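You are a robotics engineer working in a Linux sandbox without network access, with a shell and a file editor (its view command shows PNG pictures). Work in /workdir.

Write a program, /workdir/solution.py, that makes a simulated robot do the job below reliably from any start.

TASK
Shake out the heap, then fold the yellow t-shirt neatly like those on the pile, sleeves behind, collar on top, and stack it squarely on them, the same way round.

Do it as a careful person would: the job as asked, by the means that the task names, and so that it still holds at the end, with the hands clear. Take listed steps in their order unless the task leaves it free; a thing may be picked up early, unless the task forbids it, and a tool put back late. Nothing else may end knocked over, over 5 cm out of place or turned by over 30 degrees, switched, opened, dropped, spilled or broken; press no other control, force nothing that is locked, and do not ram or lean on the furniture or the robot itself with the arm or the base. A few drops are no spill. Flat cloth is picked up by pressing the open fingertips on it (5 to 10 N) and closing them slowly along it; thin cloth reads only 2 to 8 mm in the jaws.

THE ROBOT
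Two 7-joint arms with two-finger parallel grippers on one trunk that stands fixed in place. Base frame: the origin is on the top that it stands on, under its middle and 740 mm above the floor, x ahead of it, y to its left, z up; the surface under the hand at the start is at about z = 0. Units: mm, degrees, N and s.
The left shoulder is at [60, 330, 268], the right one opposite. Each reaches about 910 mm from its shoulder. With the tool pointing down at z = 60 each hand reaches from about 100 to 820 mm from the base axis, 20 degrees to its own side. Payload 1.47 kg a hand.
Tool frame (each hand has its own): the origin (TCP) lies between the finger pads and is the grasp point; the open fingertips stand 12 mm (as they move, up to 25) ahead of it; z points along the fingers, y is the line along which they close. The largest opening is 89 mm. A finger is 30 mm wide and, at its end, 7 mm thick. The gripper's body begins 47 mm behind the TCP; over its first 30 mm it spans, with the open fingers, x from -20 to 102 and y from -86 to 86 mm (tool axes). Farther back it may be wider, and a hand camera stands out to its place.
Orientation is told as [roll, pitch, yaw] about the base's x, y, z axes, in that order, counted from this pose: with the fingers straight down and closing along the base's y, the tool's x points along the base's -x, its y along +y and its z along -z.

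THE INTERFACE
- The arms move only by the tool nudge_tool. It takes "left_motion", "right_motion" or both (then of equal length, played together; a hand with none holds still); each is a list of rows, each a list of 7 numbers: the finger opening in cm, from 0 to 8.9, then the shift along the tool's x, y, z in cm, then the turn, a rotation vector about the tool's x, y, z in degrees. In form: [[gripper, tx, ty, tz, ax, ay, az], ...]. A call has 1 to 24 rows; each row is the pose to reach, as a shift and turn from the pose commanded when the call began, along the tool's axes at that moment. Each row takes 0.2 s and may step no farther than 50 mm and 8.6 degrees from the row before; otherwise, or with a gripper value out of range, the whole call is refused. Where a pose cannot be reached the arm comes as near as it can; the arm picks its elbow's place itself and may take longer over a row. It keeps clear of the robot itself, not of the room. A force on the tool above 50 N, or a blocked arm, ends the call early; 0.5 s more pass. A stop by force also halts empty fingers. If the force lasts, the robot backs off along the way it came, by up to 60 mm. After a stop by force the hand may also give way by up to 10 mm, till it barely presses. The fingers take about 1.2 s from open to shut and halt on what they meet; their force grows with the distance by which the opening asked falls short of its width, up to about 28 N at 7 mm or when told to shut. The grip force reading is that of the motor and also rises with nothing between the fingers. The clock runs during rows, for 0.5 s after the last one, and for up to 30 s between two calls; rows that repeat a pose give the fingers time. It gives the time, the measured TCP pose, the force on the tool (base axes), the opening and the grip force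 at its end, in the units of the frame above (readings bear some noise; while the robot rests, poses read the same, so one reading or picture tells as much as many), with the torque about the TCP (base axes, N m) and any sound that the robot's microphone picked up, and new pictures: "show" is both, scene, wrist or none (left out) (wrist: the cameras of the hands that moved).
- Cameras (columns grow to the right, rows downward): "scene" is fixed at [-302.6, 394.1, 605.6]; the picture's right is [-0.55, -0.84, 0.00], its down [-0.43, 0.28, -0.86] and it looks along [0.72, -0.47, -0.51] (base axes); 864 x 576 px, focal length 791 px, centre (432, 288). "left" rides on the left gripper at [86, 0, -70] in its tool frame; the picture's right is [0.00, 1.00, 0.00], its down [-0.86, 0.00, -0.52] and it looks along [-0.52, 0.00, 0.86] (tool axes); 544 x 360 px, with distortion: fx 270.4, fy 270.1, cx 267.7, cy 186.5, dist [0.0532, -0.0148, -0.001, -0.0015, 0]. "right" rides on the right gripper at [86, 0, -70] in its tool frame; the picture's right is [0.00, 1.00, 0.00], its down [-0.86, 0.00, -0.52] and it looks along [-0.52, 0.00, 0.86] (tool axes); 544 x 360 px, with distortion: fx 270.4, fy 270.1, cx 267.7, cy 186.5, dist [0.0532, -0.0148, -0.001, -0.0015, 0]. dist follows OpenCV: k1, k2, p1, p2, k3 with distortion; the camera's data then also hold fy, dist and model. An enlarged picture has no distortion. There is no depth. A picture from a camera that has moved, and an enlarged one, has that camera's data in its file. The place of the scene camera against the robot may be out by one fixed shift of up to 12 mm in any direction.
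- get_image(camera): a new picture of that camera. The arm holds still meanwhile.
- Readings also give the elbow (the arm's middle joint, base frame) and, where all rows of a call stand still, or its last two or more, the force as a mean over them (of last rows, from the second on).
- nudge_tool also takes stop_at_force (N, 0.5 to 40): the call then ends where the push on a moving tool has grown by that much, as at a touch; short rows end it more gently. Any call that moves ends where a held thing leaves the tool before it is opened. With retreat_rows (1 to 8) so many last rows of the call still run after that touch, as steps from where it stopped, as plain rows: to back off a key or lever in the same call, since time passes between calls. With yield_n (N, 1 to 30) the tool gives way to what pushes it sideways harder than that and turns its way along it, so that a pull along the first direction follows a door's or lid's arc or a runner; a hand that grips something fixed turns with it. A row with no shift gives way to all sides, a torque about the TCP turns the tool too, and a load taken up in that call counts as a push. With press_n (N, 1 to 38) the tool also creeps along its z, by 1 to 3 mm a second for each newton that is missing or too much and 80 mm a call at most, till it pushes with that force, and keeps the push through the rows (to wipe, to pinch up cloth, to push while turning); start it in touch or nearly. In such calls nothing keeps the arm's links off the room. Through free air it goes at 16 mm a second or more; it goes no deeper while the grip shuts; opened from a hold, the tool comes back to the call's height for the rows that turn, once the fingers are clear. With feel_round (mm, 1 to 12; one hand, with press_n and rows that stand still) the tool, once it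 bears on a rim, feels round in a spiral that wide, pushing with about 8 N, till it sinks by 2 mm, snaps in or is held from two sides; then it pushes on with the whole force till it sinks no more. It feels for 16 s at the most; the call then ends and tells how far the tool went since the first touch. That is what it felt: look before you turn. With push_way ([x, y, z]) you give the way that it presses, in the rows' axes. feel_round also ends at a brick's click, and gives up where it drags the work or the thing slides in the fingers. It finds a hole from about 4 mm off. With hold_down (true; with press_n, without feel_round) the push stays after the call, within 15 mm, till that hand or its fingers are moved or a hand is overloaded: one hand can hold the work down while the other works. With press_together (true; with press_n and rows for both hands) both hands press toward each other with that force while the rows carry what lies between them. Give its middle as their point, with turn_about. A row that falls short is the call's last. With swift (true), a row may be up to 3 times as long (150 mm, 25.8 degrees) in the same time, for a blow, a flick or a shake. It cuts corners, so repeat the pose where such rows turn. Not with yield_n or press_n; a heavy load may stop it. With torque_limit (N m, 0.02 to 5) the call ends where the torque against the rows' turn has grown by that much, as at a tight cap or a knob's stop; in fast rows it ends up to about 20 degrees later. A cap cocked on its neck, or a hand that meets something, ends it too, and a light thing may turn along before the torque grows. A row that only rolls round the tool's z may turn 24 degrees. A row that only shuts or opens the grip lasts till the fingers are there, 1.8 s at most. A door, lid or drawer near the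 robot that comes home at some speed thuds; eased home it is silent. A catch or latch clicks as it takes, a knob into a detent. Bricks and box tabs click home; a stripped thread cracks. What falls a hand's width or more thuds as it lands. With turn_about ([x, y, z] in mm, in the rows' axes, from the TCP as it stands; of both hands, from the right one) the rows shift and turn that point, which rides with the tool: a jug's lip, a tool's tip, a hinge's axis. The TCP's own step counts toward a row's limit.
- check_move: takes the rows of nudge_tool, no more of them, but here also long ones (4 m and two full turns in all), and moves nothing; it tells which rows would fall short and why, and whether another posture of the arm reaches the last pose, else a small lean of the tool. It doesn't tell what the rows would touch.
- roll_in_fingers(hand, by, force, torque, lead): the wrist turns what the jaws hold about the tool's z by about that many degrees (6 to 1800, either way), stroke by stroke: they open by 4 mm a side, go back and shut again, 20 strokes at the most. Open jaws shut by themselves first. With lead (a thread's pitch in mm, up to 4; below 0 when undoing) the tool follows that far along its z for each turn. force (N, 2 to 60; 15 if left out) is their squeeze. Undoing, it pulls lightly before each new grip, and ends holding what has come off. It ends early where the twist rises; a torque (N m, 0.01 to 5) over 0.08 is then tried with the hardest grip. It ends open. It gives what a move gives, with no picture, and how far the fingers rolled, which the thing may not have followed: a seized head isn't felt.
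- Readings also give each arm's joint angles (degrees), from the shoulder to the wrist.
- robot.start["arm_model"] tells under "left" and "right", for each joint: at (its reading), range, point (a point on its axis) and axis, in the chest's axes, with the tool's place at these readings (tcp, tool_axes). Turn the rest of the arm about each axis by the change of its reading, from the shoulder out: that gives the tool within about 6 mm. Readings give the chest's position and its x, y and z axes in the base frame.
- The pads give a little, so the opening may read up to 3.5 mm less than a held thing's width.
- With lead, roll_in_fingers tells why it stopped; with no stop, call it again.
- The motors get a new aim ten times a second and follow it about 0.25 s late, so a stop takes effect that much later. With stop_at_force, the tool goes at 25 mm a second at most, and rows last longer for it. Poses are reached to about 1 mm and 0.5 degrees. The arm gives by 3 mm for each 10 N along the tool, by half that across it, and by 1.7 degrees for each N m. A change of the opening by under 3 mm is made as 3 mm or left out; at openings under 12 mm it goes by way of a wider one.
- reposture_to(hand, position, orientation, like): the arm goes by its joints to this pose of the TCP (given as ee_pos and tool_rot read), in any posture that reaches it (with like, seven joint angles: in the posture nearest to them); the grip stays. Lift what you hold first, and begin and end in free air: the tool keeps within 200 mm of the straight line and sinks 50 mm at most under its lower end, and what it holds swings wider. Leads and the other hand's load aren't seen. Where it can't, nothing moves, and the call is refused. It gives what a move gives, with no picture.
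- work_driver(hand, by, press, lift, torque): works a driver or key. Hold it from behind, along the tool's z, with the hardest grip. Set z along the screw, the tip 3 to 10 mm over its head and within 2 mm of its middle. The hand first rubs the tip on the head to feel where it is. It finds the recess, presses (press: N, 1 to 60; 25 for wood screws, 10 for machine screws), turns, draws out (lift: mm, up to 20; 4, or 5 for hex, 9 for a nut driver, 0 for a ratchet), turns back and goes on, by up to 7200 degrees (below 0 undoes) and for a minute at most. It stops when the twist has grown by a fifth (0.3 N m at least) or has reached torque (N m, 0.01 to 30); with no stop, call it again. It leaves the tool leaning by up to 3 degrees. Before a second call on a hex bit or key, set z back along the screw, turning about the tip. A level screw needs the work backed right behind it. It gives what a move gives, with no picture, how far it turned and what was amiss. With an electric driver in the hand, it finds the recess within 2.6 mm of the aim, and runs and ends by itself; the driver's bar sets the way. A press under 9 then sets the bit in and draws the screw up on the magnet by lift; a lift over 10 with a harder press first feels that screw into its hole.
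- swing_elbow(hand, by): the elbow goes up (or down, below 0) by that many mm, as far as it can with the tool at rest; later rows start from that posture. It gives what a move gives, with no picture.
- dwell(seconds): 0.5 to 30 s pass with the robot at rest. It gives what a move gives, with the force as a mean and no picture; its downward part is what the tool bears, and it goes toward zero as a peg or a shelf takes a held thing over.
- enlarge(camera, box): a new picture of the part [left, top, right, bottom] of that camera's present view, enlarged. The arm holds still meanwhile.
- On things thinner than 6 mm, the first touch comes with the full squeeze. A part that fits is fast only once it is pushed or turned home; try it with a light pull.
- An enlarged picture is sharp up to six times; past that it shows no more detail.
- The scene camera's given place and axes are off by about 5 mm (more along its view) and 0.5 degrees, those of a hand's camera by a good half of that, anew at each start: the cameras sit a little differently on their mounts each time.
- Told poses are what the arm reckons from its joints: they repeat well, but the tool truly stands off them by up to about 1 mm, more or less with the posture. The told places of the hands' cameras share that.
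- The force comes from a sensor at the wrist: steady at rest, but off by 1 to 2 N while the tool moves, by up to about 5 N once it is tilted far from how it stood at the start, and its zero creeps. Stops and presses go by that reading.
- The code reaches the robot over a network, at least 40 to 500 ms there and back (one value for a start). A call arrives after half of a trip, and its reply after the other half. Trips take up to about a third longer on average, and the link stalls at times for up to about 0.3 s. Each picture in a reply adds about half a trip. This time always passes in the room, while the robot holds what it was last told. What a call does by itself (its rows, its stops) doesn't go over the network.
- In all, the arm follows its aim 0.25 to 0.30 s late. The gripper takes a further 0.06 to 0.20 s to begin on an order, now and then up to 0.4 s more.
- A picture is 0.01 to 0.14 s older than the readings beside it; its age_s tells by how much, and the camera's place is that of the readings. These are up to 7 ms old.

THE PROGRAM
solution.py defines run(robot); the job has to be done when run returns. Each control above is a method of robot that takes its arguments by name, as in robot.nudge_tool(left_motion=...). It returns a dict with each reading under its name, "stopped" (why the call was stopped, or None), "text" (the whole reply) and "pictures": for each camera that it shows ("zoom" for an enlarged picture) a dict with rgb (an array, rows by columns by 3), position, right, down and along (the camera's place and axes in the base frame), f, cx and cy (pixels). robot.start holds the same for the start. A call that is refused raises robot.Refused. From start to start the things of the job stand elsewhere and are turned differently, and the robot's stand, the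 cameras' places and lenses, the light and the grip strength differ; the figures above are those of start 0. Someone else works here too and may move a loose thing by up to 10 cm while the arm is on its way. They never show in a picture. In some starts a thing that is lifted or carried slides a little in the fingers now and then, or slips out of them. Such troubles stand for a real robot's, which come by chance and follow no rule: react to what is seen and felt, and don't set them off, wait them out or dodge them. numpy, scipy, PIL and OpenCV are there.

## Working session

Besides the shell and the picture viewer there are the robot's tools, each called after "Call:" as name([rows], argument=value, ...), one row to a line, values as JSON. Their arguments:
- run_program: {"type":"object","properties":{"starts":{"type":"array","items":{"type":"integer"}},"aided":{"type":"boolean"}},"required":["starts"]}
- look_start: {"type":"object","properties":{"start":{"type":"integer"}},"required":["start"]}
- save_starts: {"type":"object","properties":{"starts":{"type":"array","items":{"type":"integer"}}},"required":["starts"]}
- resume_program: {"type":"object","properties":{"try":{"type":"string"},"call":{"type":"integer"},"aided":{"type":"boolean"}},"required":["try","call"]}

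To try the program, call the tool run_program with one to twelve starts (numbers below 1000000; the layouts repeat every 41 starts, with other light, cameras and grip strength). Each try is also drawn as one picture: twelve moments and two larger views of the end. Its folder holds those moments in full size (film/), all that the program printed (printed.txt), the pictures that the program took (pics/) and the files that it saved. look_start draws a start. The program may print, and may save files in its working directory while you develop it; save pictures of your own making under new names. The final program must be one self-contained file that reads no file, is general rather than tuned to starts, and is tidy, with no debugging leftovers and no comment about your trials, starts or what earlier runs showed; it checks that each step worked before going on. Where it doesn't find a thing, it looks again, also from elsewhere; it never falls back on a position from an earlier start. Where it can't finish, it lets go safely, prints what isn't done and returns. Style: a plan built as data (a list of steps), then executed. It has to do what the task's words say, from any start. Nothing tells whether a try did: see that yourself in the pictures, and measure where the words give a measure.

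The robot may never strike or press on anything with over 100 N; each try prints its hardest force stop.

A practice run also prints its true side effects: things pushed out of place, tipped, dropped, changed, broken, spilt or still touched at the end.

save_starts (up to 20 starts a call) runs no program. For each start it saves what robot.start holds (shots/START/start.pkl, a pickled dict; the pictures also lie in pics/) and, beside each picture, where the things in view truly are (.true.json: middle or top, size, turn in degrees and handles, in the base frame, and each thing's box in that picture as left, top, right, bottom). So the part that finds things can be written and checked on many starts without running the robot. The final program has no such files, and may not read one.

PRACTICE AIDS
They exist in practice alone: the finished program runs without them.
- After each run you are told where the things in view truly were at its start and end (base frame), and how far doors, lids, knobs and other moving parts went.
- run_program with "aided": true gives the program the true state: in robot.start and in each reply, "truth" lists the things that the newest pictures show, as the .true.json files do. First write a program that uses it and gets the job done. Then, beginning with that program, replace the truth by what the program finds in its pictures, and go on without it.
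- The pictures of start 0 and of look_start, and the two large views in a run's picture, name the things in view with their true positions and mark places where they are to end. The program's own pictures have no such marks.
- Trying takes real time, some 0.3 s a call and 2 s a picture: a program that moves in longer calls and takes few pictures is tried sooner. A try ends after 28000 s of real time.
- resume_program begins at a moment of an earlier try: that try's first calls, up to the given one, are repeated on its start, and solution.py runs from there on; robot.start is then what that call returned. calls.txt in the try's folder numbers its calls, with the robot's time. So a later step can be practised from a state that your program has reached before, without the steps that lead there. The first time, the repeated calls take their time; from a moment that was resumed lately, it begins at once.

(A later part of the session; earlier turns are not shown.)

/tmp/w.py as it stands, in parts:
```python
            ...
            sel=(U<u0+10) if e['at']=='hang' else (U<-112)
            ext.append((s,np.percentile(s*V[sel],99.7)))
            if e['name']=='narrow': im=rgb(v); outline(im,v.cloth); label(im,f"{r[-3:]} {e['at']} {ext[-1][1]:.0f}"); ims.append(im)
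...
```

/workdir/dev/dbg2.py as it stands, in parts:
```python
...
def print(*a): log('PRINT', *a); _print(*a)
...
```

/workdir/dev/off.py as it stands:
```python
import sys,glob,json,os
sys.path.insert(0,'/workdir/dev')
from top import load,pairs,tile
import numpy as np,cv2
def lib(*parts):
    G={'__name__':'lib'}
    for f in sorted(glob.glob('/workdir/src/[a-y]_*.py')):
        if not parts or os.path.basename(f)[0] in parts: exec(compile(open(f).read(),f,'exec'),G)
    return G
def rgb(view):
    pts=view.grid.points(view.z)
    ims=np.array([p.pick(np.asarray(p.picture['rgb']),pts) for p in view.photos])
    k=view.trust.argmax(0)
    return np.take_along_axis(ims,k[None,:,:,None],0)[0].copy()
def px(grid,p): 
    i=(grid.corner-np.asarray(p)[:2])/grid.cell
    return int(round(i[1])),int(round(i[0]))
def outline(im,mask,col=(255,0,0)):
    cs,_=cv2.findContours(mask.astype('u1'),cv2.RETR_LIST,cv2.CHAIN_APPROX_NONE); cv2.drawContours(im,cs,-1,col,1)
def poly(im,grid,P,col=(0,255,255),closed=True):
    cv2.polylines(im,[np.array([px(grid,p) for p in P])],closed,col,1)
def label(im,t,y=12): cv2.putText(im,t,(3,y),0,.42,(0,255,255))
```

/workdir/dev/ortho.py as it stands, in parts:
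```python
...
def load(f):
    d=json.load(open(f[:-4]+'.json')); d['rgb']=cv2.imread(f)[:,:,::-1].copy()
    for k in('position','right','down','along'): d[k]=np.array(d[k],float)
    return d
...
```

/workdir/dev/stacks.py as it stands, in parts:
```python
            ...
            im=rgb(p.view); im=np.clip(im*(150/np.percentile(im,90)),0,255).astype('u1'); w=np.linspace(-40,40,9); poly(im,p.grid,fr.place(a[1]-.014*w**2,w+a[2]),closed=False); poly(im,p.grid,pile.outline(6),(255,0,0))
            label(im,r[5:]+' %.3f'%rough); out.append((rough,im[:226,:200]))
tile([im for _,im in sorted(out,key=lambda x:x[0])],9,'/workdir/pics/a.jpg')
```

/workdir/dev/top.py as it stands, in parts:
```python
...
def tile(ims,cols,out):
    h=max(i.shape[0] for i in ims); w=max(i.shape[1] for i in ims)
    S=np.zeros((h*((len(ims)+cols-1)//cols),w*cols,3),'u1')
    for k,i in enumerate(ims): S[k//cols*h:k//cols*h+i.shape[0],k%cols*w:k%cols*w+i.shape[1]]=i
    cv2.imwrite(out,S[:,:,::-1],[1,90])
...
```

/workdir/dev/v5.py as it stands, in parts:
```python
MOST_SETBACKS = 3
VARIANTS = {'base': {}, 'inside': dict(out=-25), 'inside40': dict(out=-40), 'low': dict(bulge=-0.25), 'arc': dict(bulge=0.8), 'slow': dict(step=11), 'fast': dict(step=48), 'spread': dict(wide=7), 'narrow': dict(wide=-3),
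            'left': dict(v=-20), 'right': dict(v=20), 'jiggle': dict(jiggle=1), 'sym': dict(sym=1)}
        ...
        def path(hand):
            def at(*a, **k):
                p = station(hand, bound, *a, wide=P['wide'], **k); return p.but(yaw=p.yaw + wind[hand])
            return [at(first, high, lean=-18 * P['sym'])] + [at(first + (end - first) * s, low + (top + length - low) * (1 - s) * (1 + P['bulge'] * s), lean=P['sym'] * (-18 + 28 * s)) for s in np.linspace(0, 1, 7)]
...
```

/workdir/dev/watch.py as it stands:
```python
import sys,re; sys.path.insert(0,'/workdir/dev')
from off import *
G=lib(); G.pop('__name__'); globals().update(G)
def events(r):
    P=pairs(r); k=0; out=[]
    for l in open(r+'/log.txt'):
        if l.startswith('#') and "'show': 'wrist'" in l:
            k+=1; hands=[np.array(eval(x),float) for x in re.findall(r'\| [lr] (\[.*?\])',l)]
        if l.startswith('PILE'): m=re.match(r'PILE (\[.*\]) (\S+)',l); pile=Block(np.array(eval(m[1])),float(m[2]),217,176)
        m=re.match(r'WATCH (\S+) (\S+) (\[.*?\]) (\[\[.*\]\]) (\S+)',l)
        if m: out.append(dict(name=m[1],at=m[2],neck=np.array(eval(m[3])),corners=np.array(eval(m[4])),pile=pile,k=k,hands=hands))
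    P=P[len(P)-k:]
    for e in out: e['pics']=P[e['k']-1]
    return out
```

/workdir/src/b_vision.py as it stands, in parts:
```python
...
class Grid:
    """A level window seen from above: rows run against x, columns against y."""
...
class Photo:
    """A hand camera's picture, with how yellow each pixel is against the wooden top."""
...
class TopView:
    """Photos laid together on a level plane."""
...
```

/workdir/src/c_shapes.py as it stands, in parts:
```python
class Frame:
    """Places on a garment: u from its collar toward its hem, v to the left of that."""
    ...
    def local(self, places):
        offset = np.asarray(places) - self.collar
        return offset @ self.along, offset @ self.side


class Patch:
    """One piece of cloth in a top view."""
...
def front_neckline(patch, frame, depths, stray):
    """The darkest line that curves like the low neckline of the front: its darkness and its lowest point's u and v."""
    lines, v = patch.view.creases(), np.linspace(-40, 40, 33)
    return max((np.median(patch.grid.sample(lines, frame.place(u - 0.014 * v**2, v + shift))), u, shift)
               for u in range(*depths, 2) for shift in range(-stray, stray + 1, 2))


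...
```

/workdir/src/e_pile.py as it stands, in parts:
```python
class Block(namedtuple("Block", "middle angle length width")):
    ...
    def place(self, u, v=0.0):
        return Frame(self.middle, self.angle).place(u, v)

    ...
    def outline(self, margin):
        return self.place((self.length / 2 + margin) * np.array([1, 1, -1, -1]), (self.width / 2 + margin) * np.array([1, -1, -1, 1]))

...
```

View /workdir/pics/a.jpg

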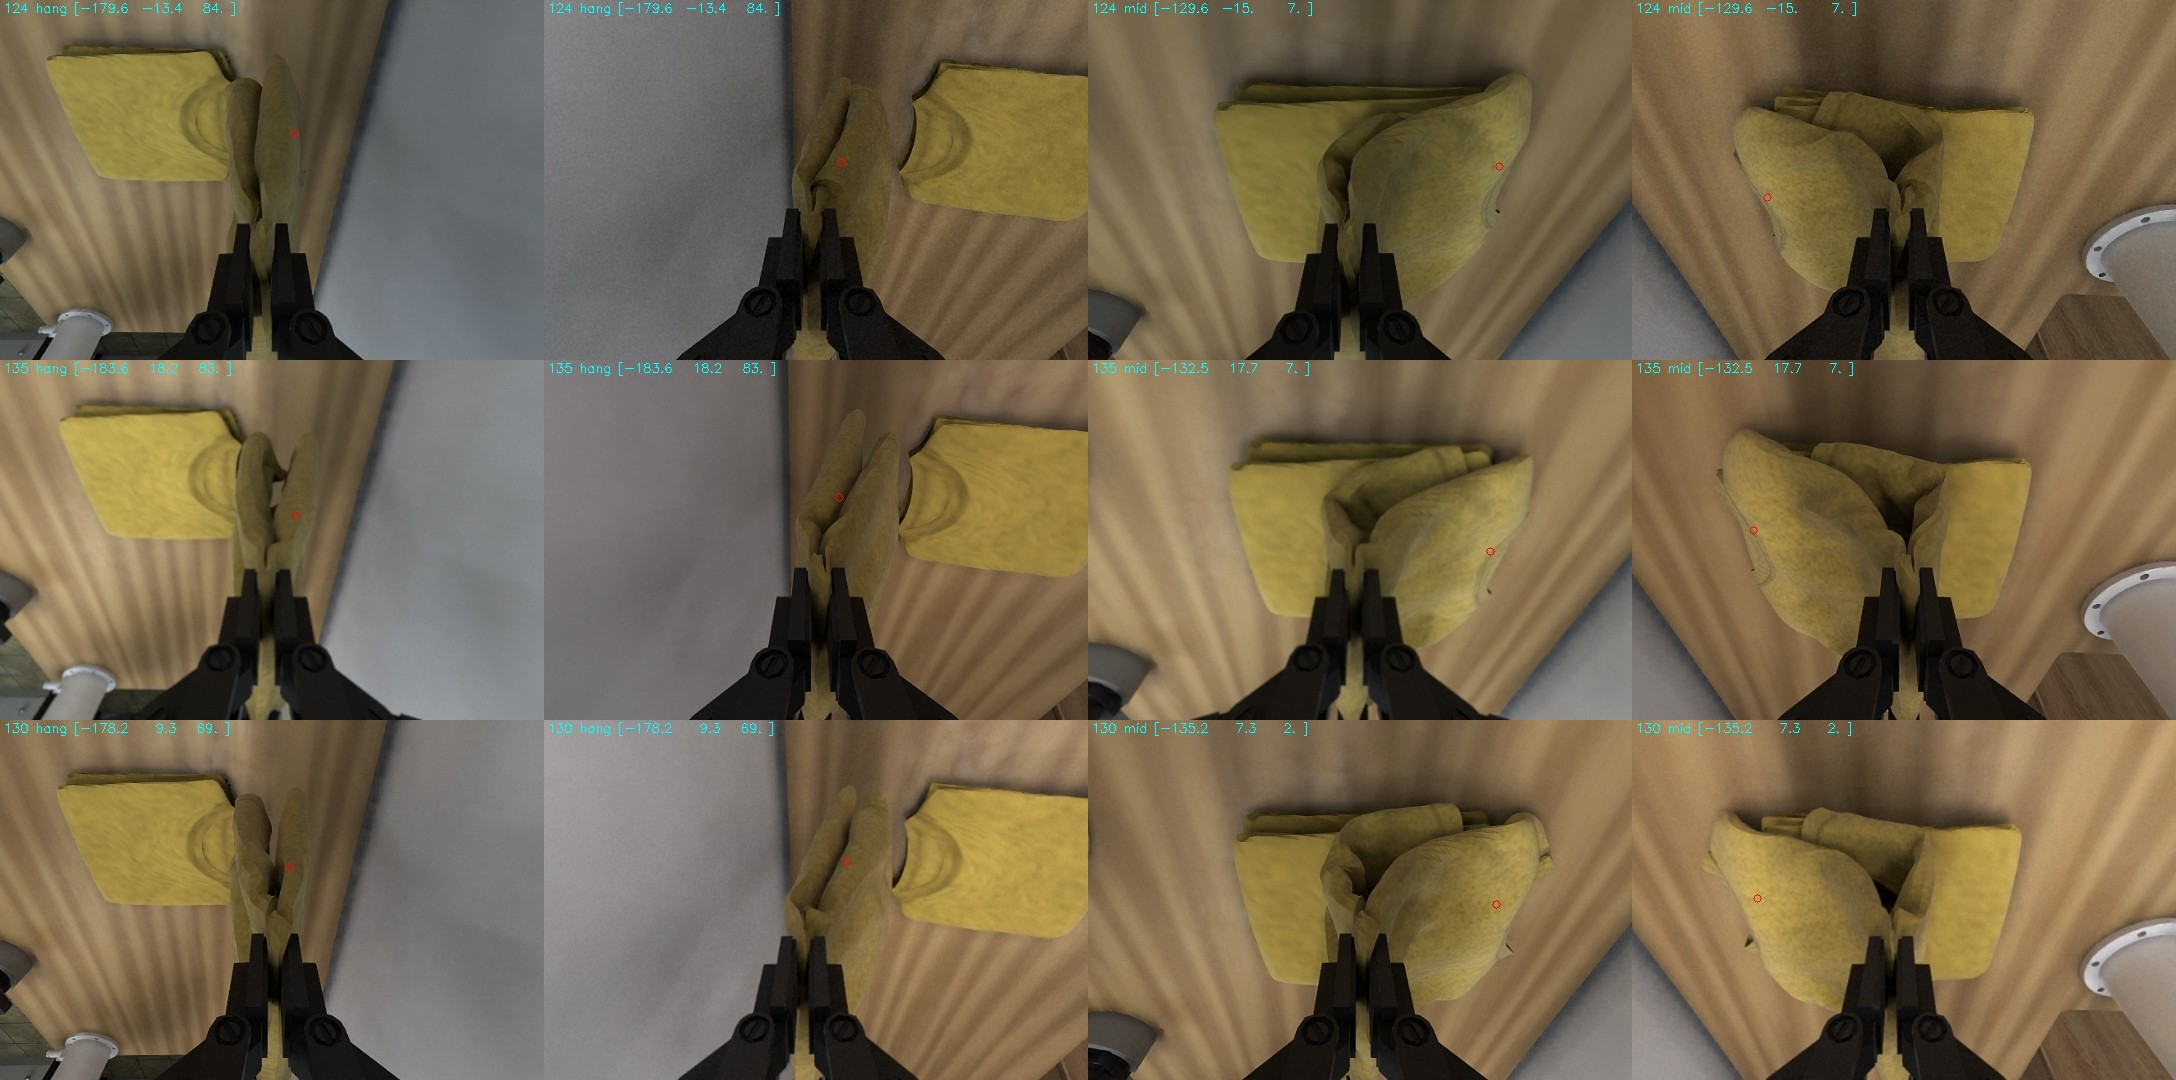

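```bash
cd /workdir; sed -i 's/np.percentile(s\*V\[sel\],99.7)))/np.percentile(s*V[sel],99.7) if sel.any() else 0))/' /tmp/w.py; python /tmp/w.py 2>&1 | tail -30
```

```text
hang [-0.07 -4.67] res 14.4 width 87.0 50.4
123 [-41  13 -47 -45 -48 -47   0] [14 10  0  0 -1 -3 -1] [ 81 193  95  90  96  94   0]
124 [-40 -43 -42 -41 -43 -45   0] [-24 -24 -27 -25 -25 -24 -25] [80 85 84 82 85 89  0]
126 [-5 -1 -4  0 -2 -2 -2] [-12 -11 -12  -6  -8  -7  -9] [177 175 188   0 189 197 191]
128 [-39 -38 -45 -39   0 -48 -46] [ 6  5  3 -5 -4 -8  1] [77 76 90 79  0 96 93]
129 [-36   0 -45 -45 -44 -45 -14] [12 -2  0  4  4  5  3] [ 71   0  90  90  88  90 156]
130 [-36   0 -40  11 -29 -47 -18] [-2  1  2  1 -1  0  0] [ 73   0  80 174  83  87 134]
135 [-36 -38 -42 -41 -42 -41   0] [22 20 21 19 19 19 20] [72 77 84 83 82 83  0]
136 [-35 -37 -44 -50 -41   0 -55] [5 5 7 7 4 6 0] [70 73 70 62 82  0 65]
137 [ -3   3   4 -39  17  -2  -3] [ -5 -14 -15 -18 -16 -14 -16] [148 150 150  77 -34 153 156]
138 [-47 -45 -43 -42  -1   0 -43] [-3 -3 -2 -5 -4 -2 -3] [ 60  89  86  84 178   0  86]
142 [-42 -45 -43 -49 -46   0 -40] [-28 -30 -28 -28 -31 -27 -30] [84 91 87 98 91  0 79]
143 [-19 -33 -41 -43 -48 -48 -23] [30 15 16 17 14 13 12] [39 77 83 86 96 97 46]
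mid [ 0.04 -3.25] res 14.2 width 126.0 50.8
123 [  2   2  -6   7 -34] [ 0  0 -1 -3 -1] [145 146 136 175  69]
124 [-16 -19  46  22 -34 -34] [-24 -27 -25 -25 -24 -25] [112 141  28 -44  69  68]
126 [  2   0   4  -9 -12] [-12  -6  -8  -7  -9] [144 155 148 129 173]
128 [  0  -1   0   1  -3 -13] [ 5  3 -5 -4 -8  1] [177 164 170 174 160 169]
129 [  8 -40 -59 -39 -62] [0 4 4 5 3] [211  79  34  78  30]
130 [-6  2  2 -1 -2 -8] [ 1  2  1 -1  0  0] [152 173 175 159 201 169]
135 [ -3   4  -3  -7  -8 -10] [20 21 19 19 19 20] [158 189 176 156 157 155]
136 [  5   6  -2  -1 -13] [7 7 4 6 0] [165 161 144 146 119]
137 [-37  -8 -16 -10 -41 -25] [-14 -15 -18 -16 -14 -16] [ 75 158 132 139  83 138]
138 [-36 -17 -31  -5 -33 -35] [-3 -2 -5 -4 -2 -3] [ 72 168  62 120  67  71]
142 [ 17 -29  10 -44  -8 -35] [-30 -28 -28 -31 -27 -30] [ 79  37 155  68 122  65]
143 [  1  -8  -2 -48 -14] [16 17 14 13 12] [189 126 141  54 112]
```

View /workdir/pics/a.jpg

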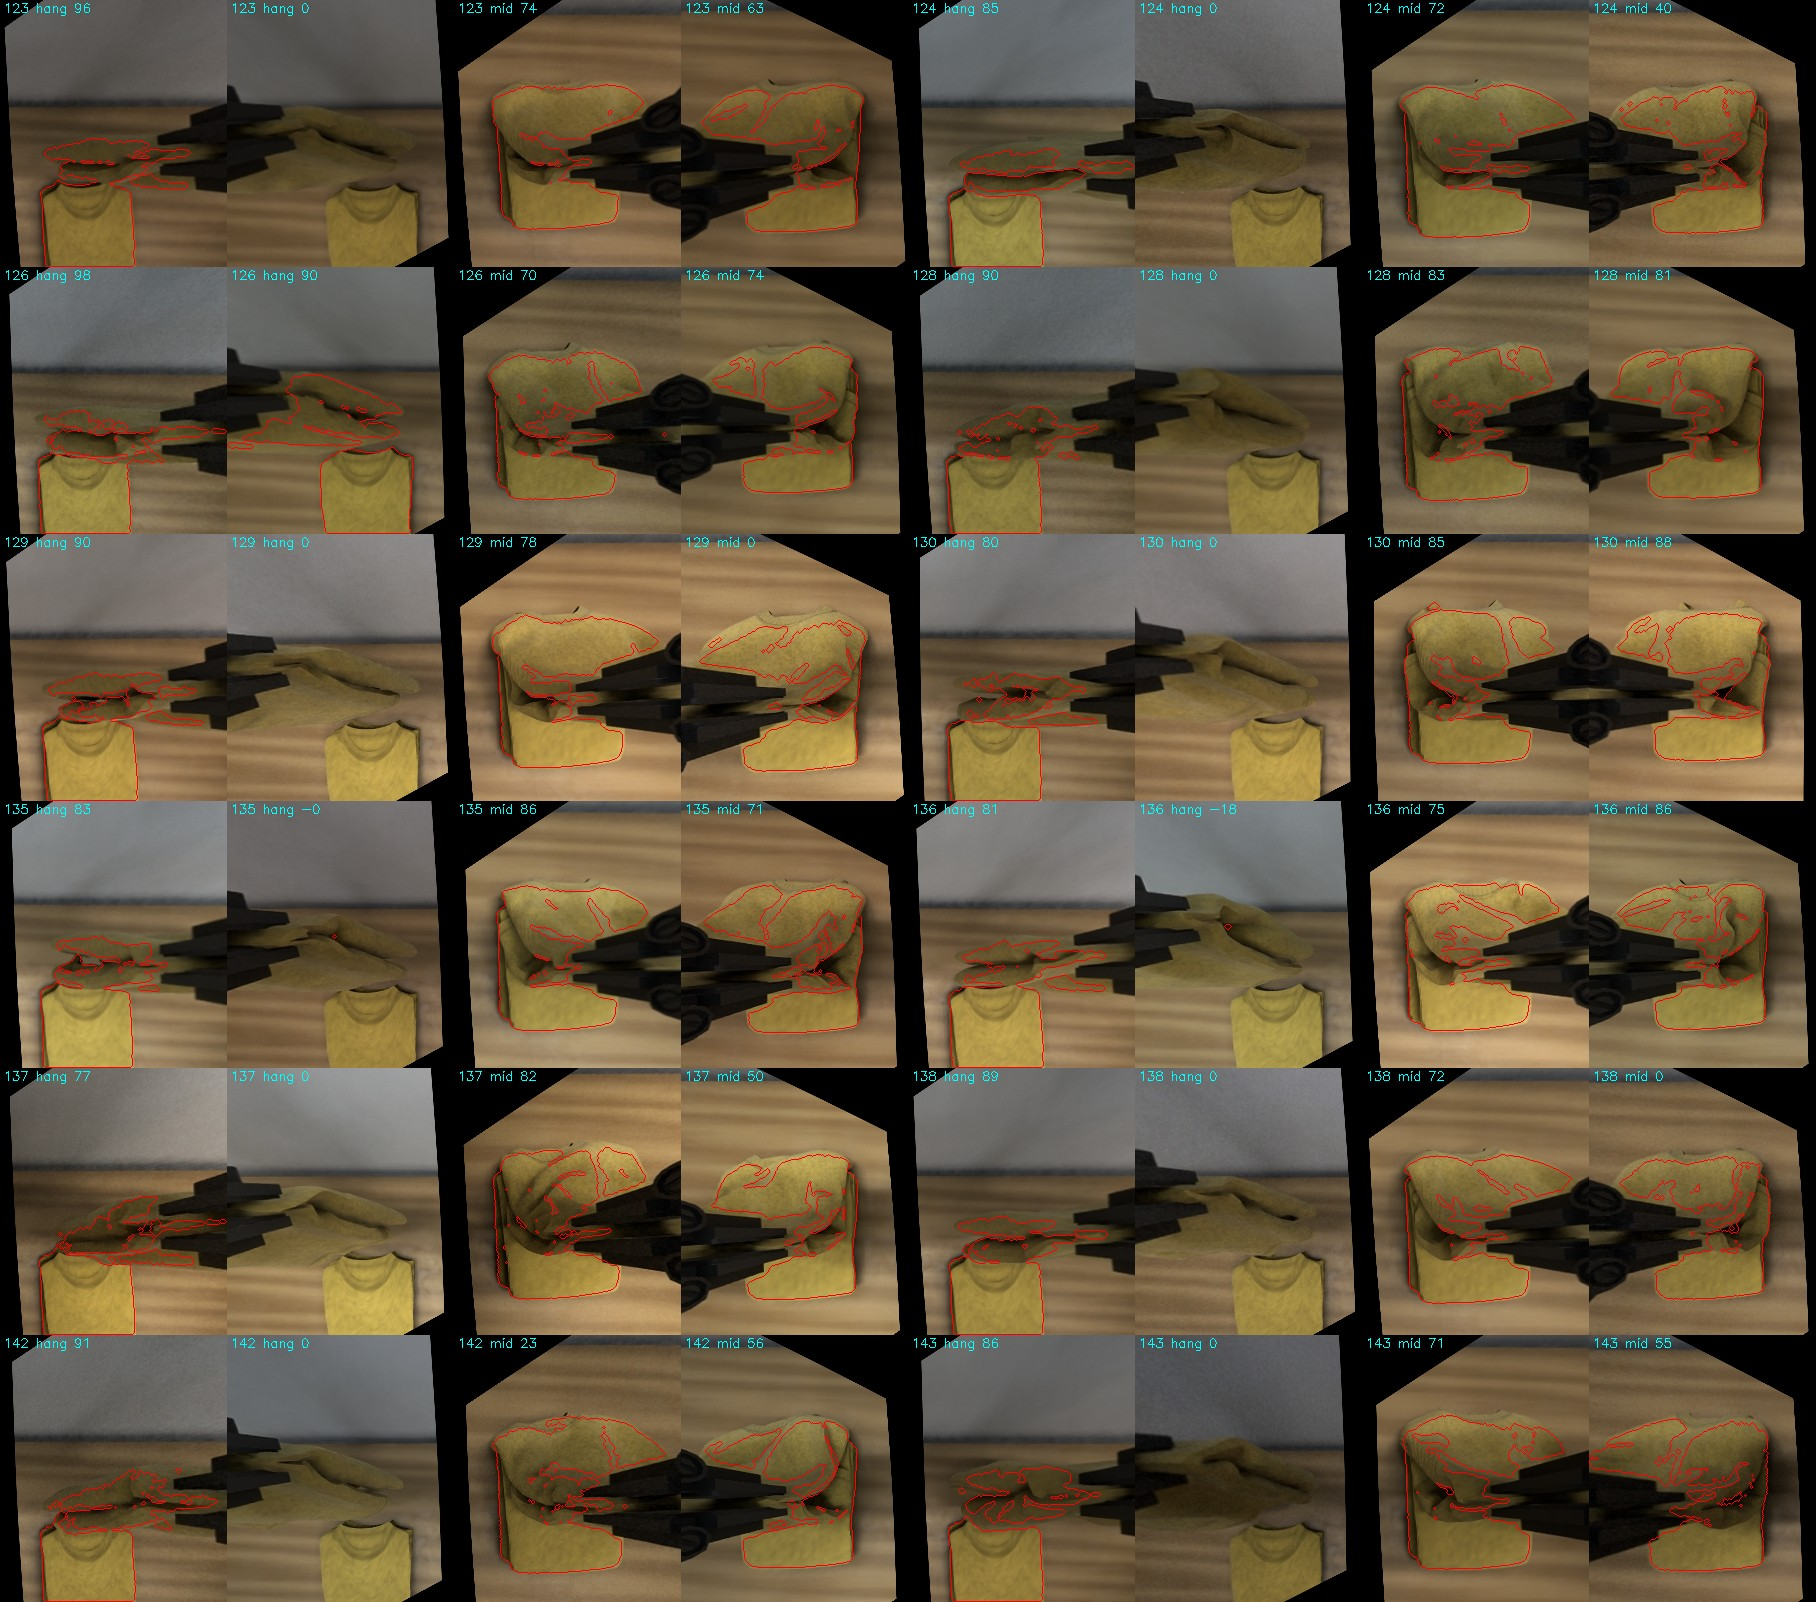

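```bash
cd /workdir; cat > /tmp/w.py <<'EOF'
import sys,pickle; sys.path.insert(0,'/workdir/dev')
from watch import *
rows=[]; ims=[]
for r in sorted(glob.glob('runs/046_*')):
    E=events(r)
    for i,e in enumerate(E):
        if e['at']=='end' or e['name'] not in ('base','narrow','slow','spread','fast','jiggle'): continue
        end=next(x for x in E[i:] if x['at']=='end'); F=Frame(e['pile'].middle,e['pile'].angle); ext=[]
        mid=np.mean(e['hands'],0)[:2]; u0,v0=F.local(mid)
        for f in e['pics']:
            p=load(f); hang=e['at']=='hang'; z=120 if hang else 40
            g=Grid(mid[0]+np.array([-60,220 if not hang else 80]),mid[1]+np.array([-170,170]),1.5)
            v=TopView([Photo(p)],g,z); s=np.sign(F.local(np.array(p['position'][:2]))[1]-v0)
            U,V=F.local(np.dstack([g.x,g.y])); win=((U<u0+5)&(U>u0-45)) if hang else ((U<-104)&(U>-150))
            gr=v.green-np.median(v.green[win&v.seen&(s*V>125)&(s*V<150)])
            m=ndimage.binary_opening((gr>0.075)&win&v.seen&(s*V>20),iterations=2)
            ext.append((s,np.percentile(s*V[m],99.5) if m.any() else 0))
            if e['name']=='narrow': im=rgb(v); im=np.clip(im*(160/np.percentile(im,90)),0,255).astype('u1'); outline(im,m); label(im,f"{r[-3:]} {e['at']} {ext[-1][1]:.0f}"); ims.append(cv2.copyMakeBorder(im,0,187-len(im),0,0,0))
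        est=sum(s*x for s,x in ext)/2
        rows.append((hang,est,e['neck'][1],end['neck'][1],sum(x for s,x in ext),int(r[-3:]),i))
R=np.array(rows)
for k in (1,0):
    S=R[R[:,0]==k]; c=np.polyfit(S[:,1],S[:,3],1); res=S[:,3]-np.polyval(c,S[:,1]); print('hang' if k else 'mid',c.round(2),'res',res.std().round(1),'width',S[:,4].mean().round(),S[:,4].std().round(1))
    for st in np.unique(S[:,5]): print(int(st),S[S[:,5]==st,1].round().astype(int),S[S[:,5]==st,3].round().astype(int),S[S[:,5]==st,4].round().astype(int))
tile(ims,8,'/workdir/pics/a.jpg')
EOF
python /tmp/w.py 2>&1 | tail -30
```

```text
hang [-0.05 -2.48] res 14.5 width 2.0 10.9
123 [0 0 0 0 0 0 0] [14 10  0  0 -1 -2 -1] [0 0 0 0 0 0 0]
124 [0 0 0 0 0 0 0] [-24 -24 -24 -25 -24 -25 -24] [0 0 0 0 0 0 0]
126 [-14 -18   0   0   0   0   0] [-12 -11 -12  -7  -8  -7 -10] [27 35  0  0  0  0  0]
128 [  0   0 -29   0 -35   0   0] [ 6  7  5  4  3 -5 -8] [ 0  0 59  0 71  0  0]
129 [0 0 0 0 0 0 0] [12  4  4  3  3  5  3] [0 0 0 0 0 0 0]
130 [0 0 0 0 0 0 0] [-2  2  2  1  1 -1  0] [0 0 0 0 0 0 0]
135 [0 0 0 0 0 0 0] [22 20 19 21 19 19 16] [0 0 0 0 0 0 0]
136 [0 0 0 0 0 0 0] [5 7 6 7 4 4 0] [0 0 0 0 0 0 0]
137 [0 0 0 0 0 0 0] [ -5 -14 -14 -15 -18 -14 -16] [0 0 0 0 0 0 0]
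138 [0 0 0 0 0 0 0] [-3 -5 -3 -5 -4 -3 -3] [0 0 0 0 0 0 0]
142 [0 0 0 0 0 0 0] [-28 -31 -30 -28 -29 -31 -30] [0 0 0 0 0 0 0]
143 [0 0 0 0 0 0 0] [30 15 17 14 14 13 13] [0 0 0 0 0 0 0]
mid [ 0.45 -1.83] res 12.8 width 138.0 34.8
123 [-3 26 26 37 30] [ 0  0 -1 -2 -1] [110  52  53  73  60]
124 [-19 -14  -9   0 -11 -11] [-24 -24 -25 -24 -25 -24] [133 118 125 155 122 128]
126 [-15  -7  -3  -3  -4] [-12  -7  -8  -7 -10] [116 127 131 106 136]
128 [  5  -5 -31   2 -13] [ 5  4  3 -5 -8] [138 104  61  72 121]
129 [4 0 1 0 0 0] [4 4 3 3 5 3] [185 149 154 157 158 156]
130 [  2   0  -1  -7 -12] [ 2  1  1 -1  0] [173 178 173 159 151]
135 [ 7  6  5  7  6 11] [20 19 21 19 19 16] [171 178 174 170 174 192]
136 [ 4  5 10  1  5  7] [7 6 7 4 4 0] [169 173 164 178 168 177]
137 [  4  -5  -8 -42 -10  -9] [-14 -14 -15 -18 -14 -16] [150 141 157  84 142 165]
138 [-15  -3 -14 -10 -13] [-3 -5 -4 -3 -3] [133 153 118 127 128]
142 [-14  -2 -10 -18 -18] [-30 -28 -29 -31 -30] [116  94 111 104  99]
143 [-11 -14  -7  -8  -9] [17 14 14 13 13] [146 153 157 168 175]
```

View /workdir/pics/a.jpg

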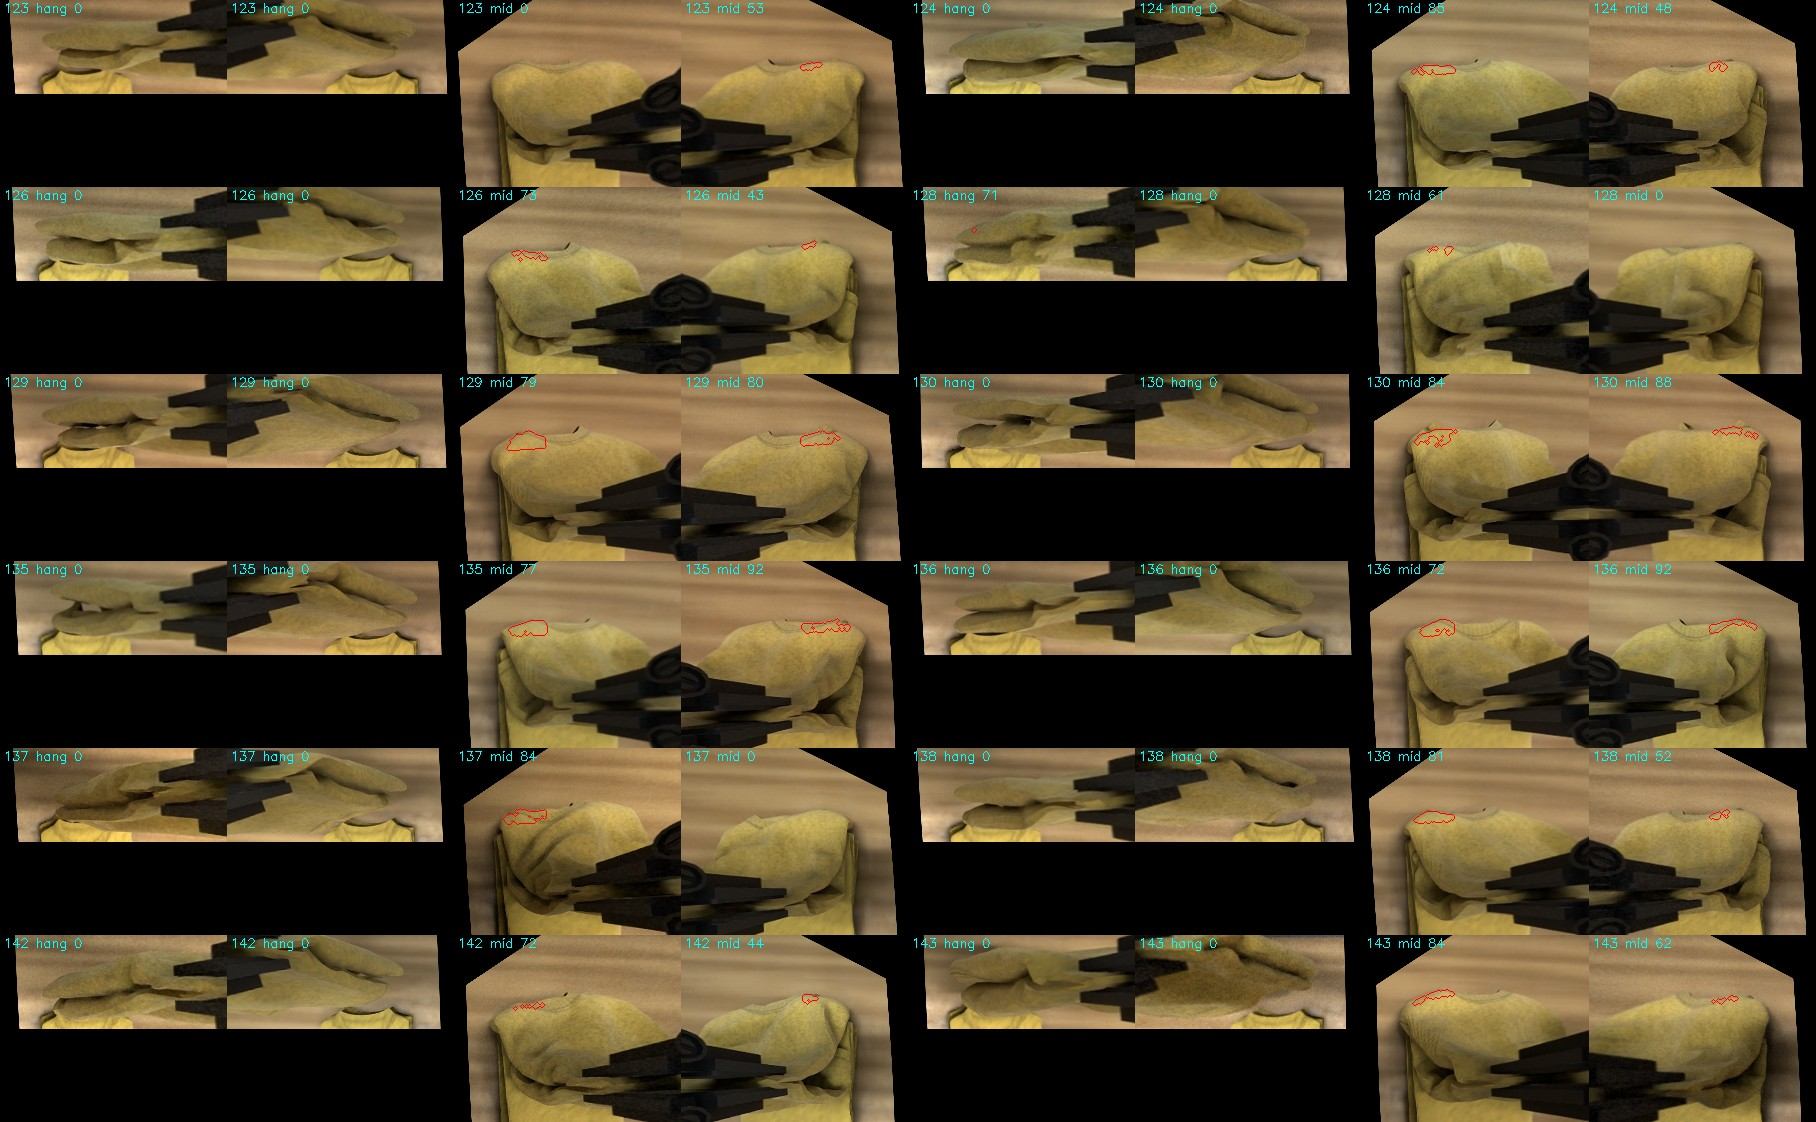

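```bash
cd /workdir; cat dev/edges.py | head -40; sed -e 's/1\.5),z)/0.6),z)/' -e 's/im\[:226,:200\]/im[:560,:500]/' -e 's/,9,.\/workdir/,4,'"'"'\/workdir/' dev/stacks.py > /tmp/st.py; python /tmp/st.py runs/045_start55 runs/045_start56 runs/045_start42 runs/045_start60 runs/043_start84 runs/044_start84 runs/044_start65 runs/045_start62 2>&1 | tail; python dev/edges.py runs/045_start{55,56,42,60,62,89,49} runs/043_start84 runs/044_start{84,65} 2>&1 | tail -12
```

```text
# edges.py runs... : true corner errors of the packet against the pile's top shirt (positive = beyond its edge)
import sys,re,numpy as np
rows={'A':[],'B':[]}
for r in sys.argv[1:]:
    piles=None; step=''; last=None
    for l in open(r+'/log.txt'):
        if l.startswith('====='): step=l[6:].strip()
        if l.startswith('    piles'): piles=eval(l[10:].replace('np.float64',''))
        if l.startswith('STACK'): over=l.split()[-1]; st='A' if abs(piles[0][1])>90 else 'B'
        if l.startswith('    truth') and piles and 'back' in step:
            m=re.match(r'    truth (.*) box (.*) neck (.*) open (\S+) top (\S+)',l); own,box,neck=[np.array(eval(m[k])) for k in (1,2,3)]
            if float(m[5])<55 or last is not None: continue
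            c,a=piles[0]; a=np.radians(a); R=np.array([[np.cos(a),np.sin(a)],[-np.sin(a),np.cos(a)]]); loc=lambda p:(p[...,:2]-c[:2])@R.T
            b=loc(box); b=b[np.lexsort((b[:,1],b[:,0]>0))]; n=loc(neck); last=(b,n,m[5])
    if last is None: continue
    b,n,top=last; e=np.abs(b)-[114.5,94.5]
    ang=np.degrees((b[2:,1].mean()-b[:2,1].mean())/(b[2:,0].mean()-b[:2,0].mean()))
    rows[st].append([b[:2,0].mean(),b[2:,0].mean(),b[:2,1].mean(),b[2:,1].mean(),n[0],n[1],ang,np.ptp(b[:2,1]),np.ptp(b[2:,1]),e.max(),e.min(),float(over),float(top)]); rows[st][-1].append(r[5:])
for st,R in rows.items():
    print(st,' '*12,*[f'{h:>7}' for h in 'collarU foldU collarV foldV neckU neckV angle collarW foldW out in seen top'.split()])
    for x in R: print(x[-1].ljust(14),*[f'{v:7.0f}' for v in x[:-1]])
    if R:
        A=np.array([x[:-1] for x in R]); print('mean'.ljust(14),*[f'{v:7.1f}' for v in A.mean(0)]); print('sd'.ljust(14),*[f'{v:7.1f}' for v in A.std(0)])
045_start55   arc 0.056  -62  -28  pile 0.072  -38   -2  true neck  -117  -24  rough 0.030 top 78.0 over 123.8
045_start56   arc 0.055  -54  -24  pile 0.067  -40   -2  true neck  -114  -20  rough 0.024 top 78.0 over 104.8
045_start42   arc 0.086  -86  -22  pile 0.080  -38   -2  true neck   -87  -24  rough 0.071 top 82.0 over 152.4
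045_start60   arc 0.051  -60   18  pile 0.073  -40   -2  true neck  -118   17  rough 0.026 top 80.0 over 85.7
043_start84   arc 0.058  -46  -44  pile 0.083  -40   -2  true neck  -102  -43  rough 0.076 top 78.0 over 14.2
044_start84   arc 0.065  -72  -26  pile 0.084  -40   -2  true neck  -119  -21  rough 0.031 top 78.0 over 16.9
044_start65   arc 0.071  -40   18  pile 0.082  -38   -2  true neck   -99   19  rough 0.034 top 80.0 over 16.3
045_start62   arc 0.061  -52    6  pile 0.083  -40   -4  true neck  -105    2  rough 0.038 top 79.0 over 60.099998474121094
045_start60       -107     102      12       5    -118      17      -2     186     181      10     -15      86      80
045_start62        -95     108      -1       1    -105       2       1     189     179       1     -20      60      79
045_start89          7     136     236     287      63     282      22     170     185     285    -108     118      73
043_start84       -108     114     -12      -1    -102     -43       3     167     175       6     -23      14      78
044_start84       -115     112     -19      -1    -119     -21       5     174     161      14     -27      17      78
044_start65        -91     122      14       5     -99      19      -2     168     174       9     -25      16      80
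mean             -35.5   112.3    88.9   137.7   -32.5   101.1   680.7   155.8   158.1   129.9   -57.2    76.9    73.8
sd                79.7    10.6   103.8   152.8    86.0   121.5  1847.8    54.8    43.5   136.4    39.5    49.4     6.3
B              collarU   foldU collarV   foldV   neckU   neckV   angle collarW   foldW     out      in    seen     top
045_start49        -94     111      -4       1    -103      -2       1     188     187       3     -22      60      79
mean             -94.5   111.2    -3.6     0.8  -103.1    -2.2     1.2   188.2   186.5     3.2   -22.1    60.3    79.0
sd                 0.0     0.0     0.0     0.0     0.0     0.0     0.0     0.0     0.0     0.0     0.0     0.0     0.0
```

View /workdir/pics/a.jpg

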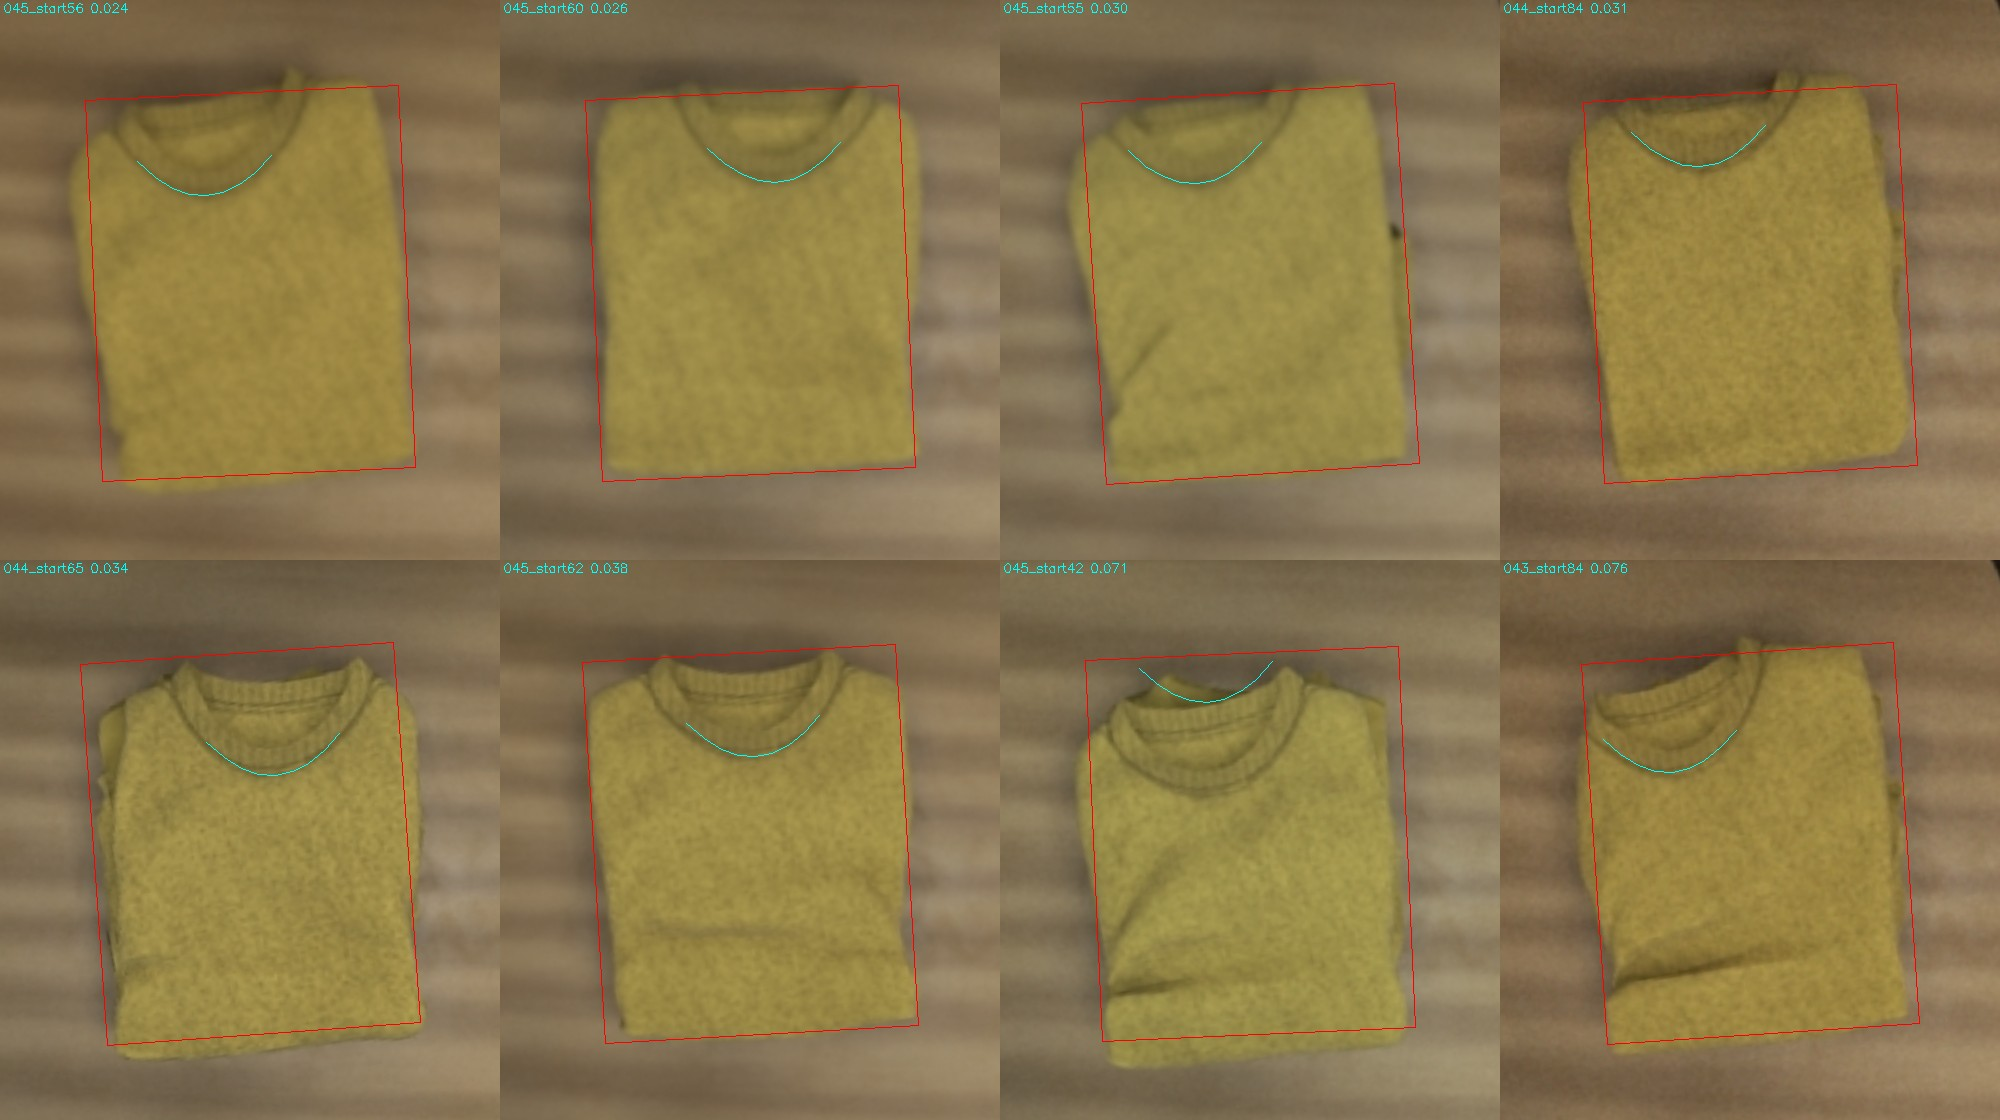

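```bash
cd /workdir; cat > /tmp/w.py <<'EOF'
import sys,pickle; sys.path.insert(0,'/workdir/dev')
from watch import *
rows=[]; ims=[]
for r in sorted(glob.glob('runs/046_*')):
    E=events(r)
    for i,e in enumerate(E):
        if e['at']!='mid' or e['name'] not in ('base','narrow','slow','inside','inside40','arc'): continue
        end=E[i+1]; F=Frame(e['pile'].middle,e['pile'].angle)
        g=Grid(e['pile'].middle[0]+np.array([-20,170]),e['pile'].middle[1]+np.array([-130,130]),1)
        v=TopView([Photo(load(f)) for f in e['pics']],g,55)
        p=Patch(v,v.cloth); a=front_neckline(p,F,(-110,-40),40)
        rows.append((a[0],a[1],a[2],e['neck'][1],end['neck'][1],int(r[-3:]),['base','narrow','slow','inside','inside40','arc'].index(e['name'])))
        if e['name'] in('narrow','inside40','arc'):
            im=rgb(v); im=np.clip(im*(160/np.percentile(im,90)),0,255).astype('u1'); w=np.linspace(-40,40,9); poly(im,g,F.place(a[1]+8-.014*w**2,w+a[2]),closed=False); label(im,f"{r[-3:]} {e['name']} {a[0]:.3f} {a[2]} / {end['neck'][1]:.0f}"); ims.append(im)
R=np.array(rows)
for k in range(6):
    S=R[R[:,6]==k]; c=np.polyfit(S[:,2],S[:,4],1); res=S[:,4]-np.polyval(c,S[:,2]); print(k,c.round(2),'res',res.std().round(1),S[:,0].round(3),S[:,1].astype(int))
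tile(ims,6,'/workdir/pics/a.jpg')
EOF
python /tmp/w.py 2>&1 | tail -30
```

```text
0 [ 0.64 -0.31] res 8.9 [0.038 0.04  0.035 0.038 0.027 0.011 0.024 0.027 0.025 0.044 0.04 ] [-108 -104 -110 -110  -98  -72  -98  -90 -104 -102  -84]
1 [0.57 2.67] res 10.1 [0.041 0.037 0.039 0.033 0.022 0.011 0.023 0.023 0.038 0.037 0.033 0.017] [-108 -106 -110 -106 -102  -72 -100  -92  -60 -106  -92 -102]
2 [ 0.41 -2.43] res 10.7 [0.028 0.056 0.037 0.029 0.023 0.011 0.023 0.029 0.034 0.031 0.033 0.015] [-108 -104 -110 -102 -102  -52  -98  -92 -102 -108  -86 -102]
3 [ 0.28 -0.69] res 12.7 [0.028 0.043 0.026 0.061 0.048 0.026 0.04  0.033 0.03  0.048 0.049 0.026] [ -86  -78  -90 -108 -106  -98 -106  -80  -80 -100  -72  -88]
4 [ 0.18 -1.29] res 13.0 [0.029 0.052 0.027 0.061 0.032 0.028 0.042 0.034 0.04  0.056 0.03 ] [ -84  -70  -82 -108  -82  -96 -106  -68 -102 -102  -86]
5 [0.93 0.08] res 6.1 [0.055 0.06  0.039 0.062 0.05  0.023 0.056 0.047 0.056 0.055 0.054 0.04 ] [-108  -74  -84  -74  -82 -110 -110  -70  -64  -70  -68  -84]
```

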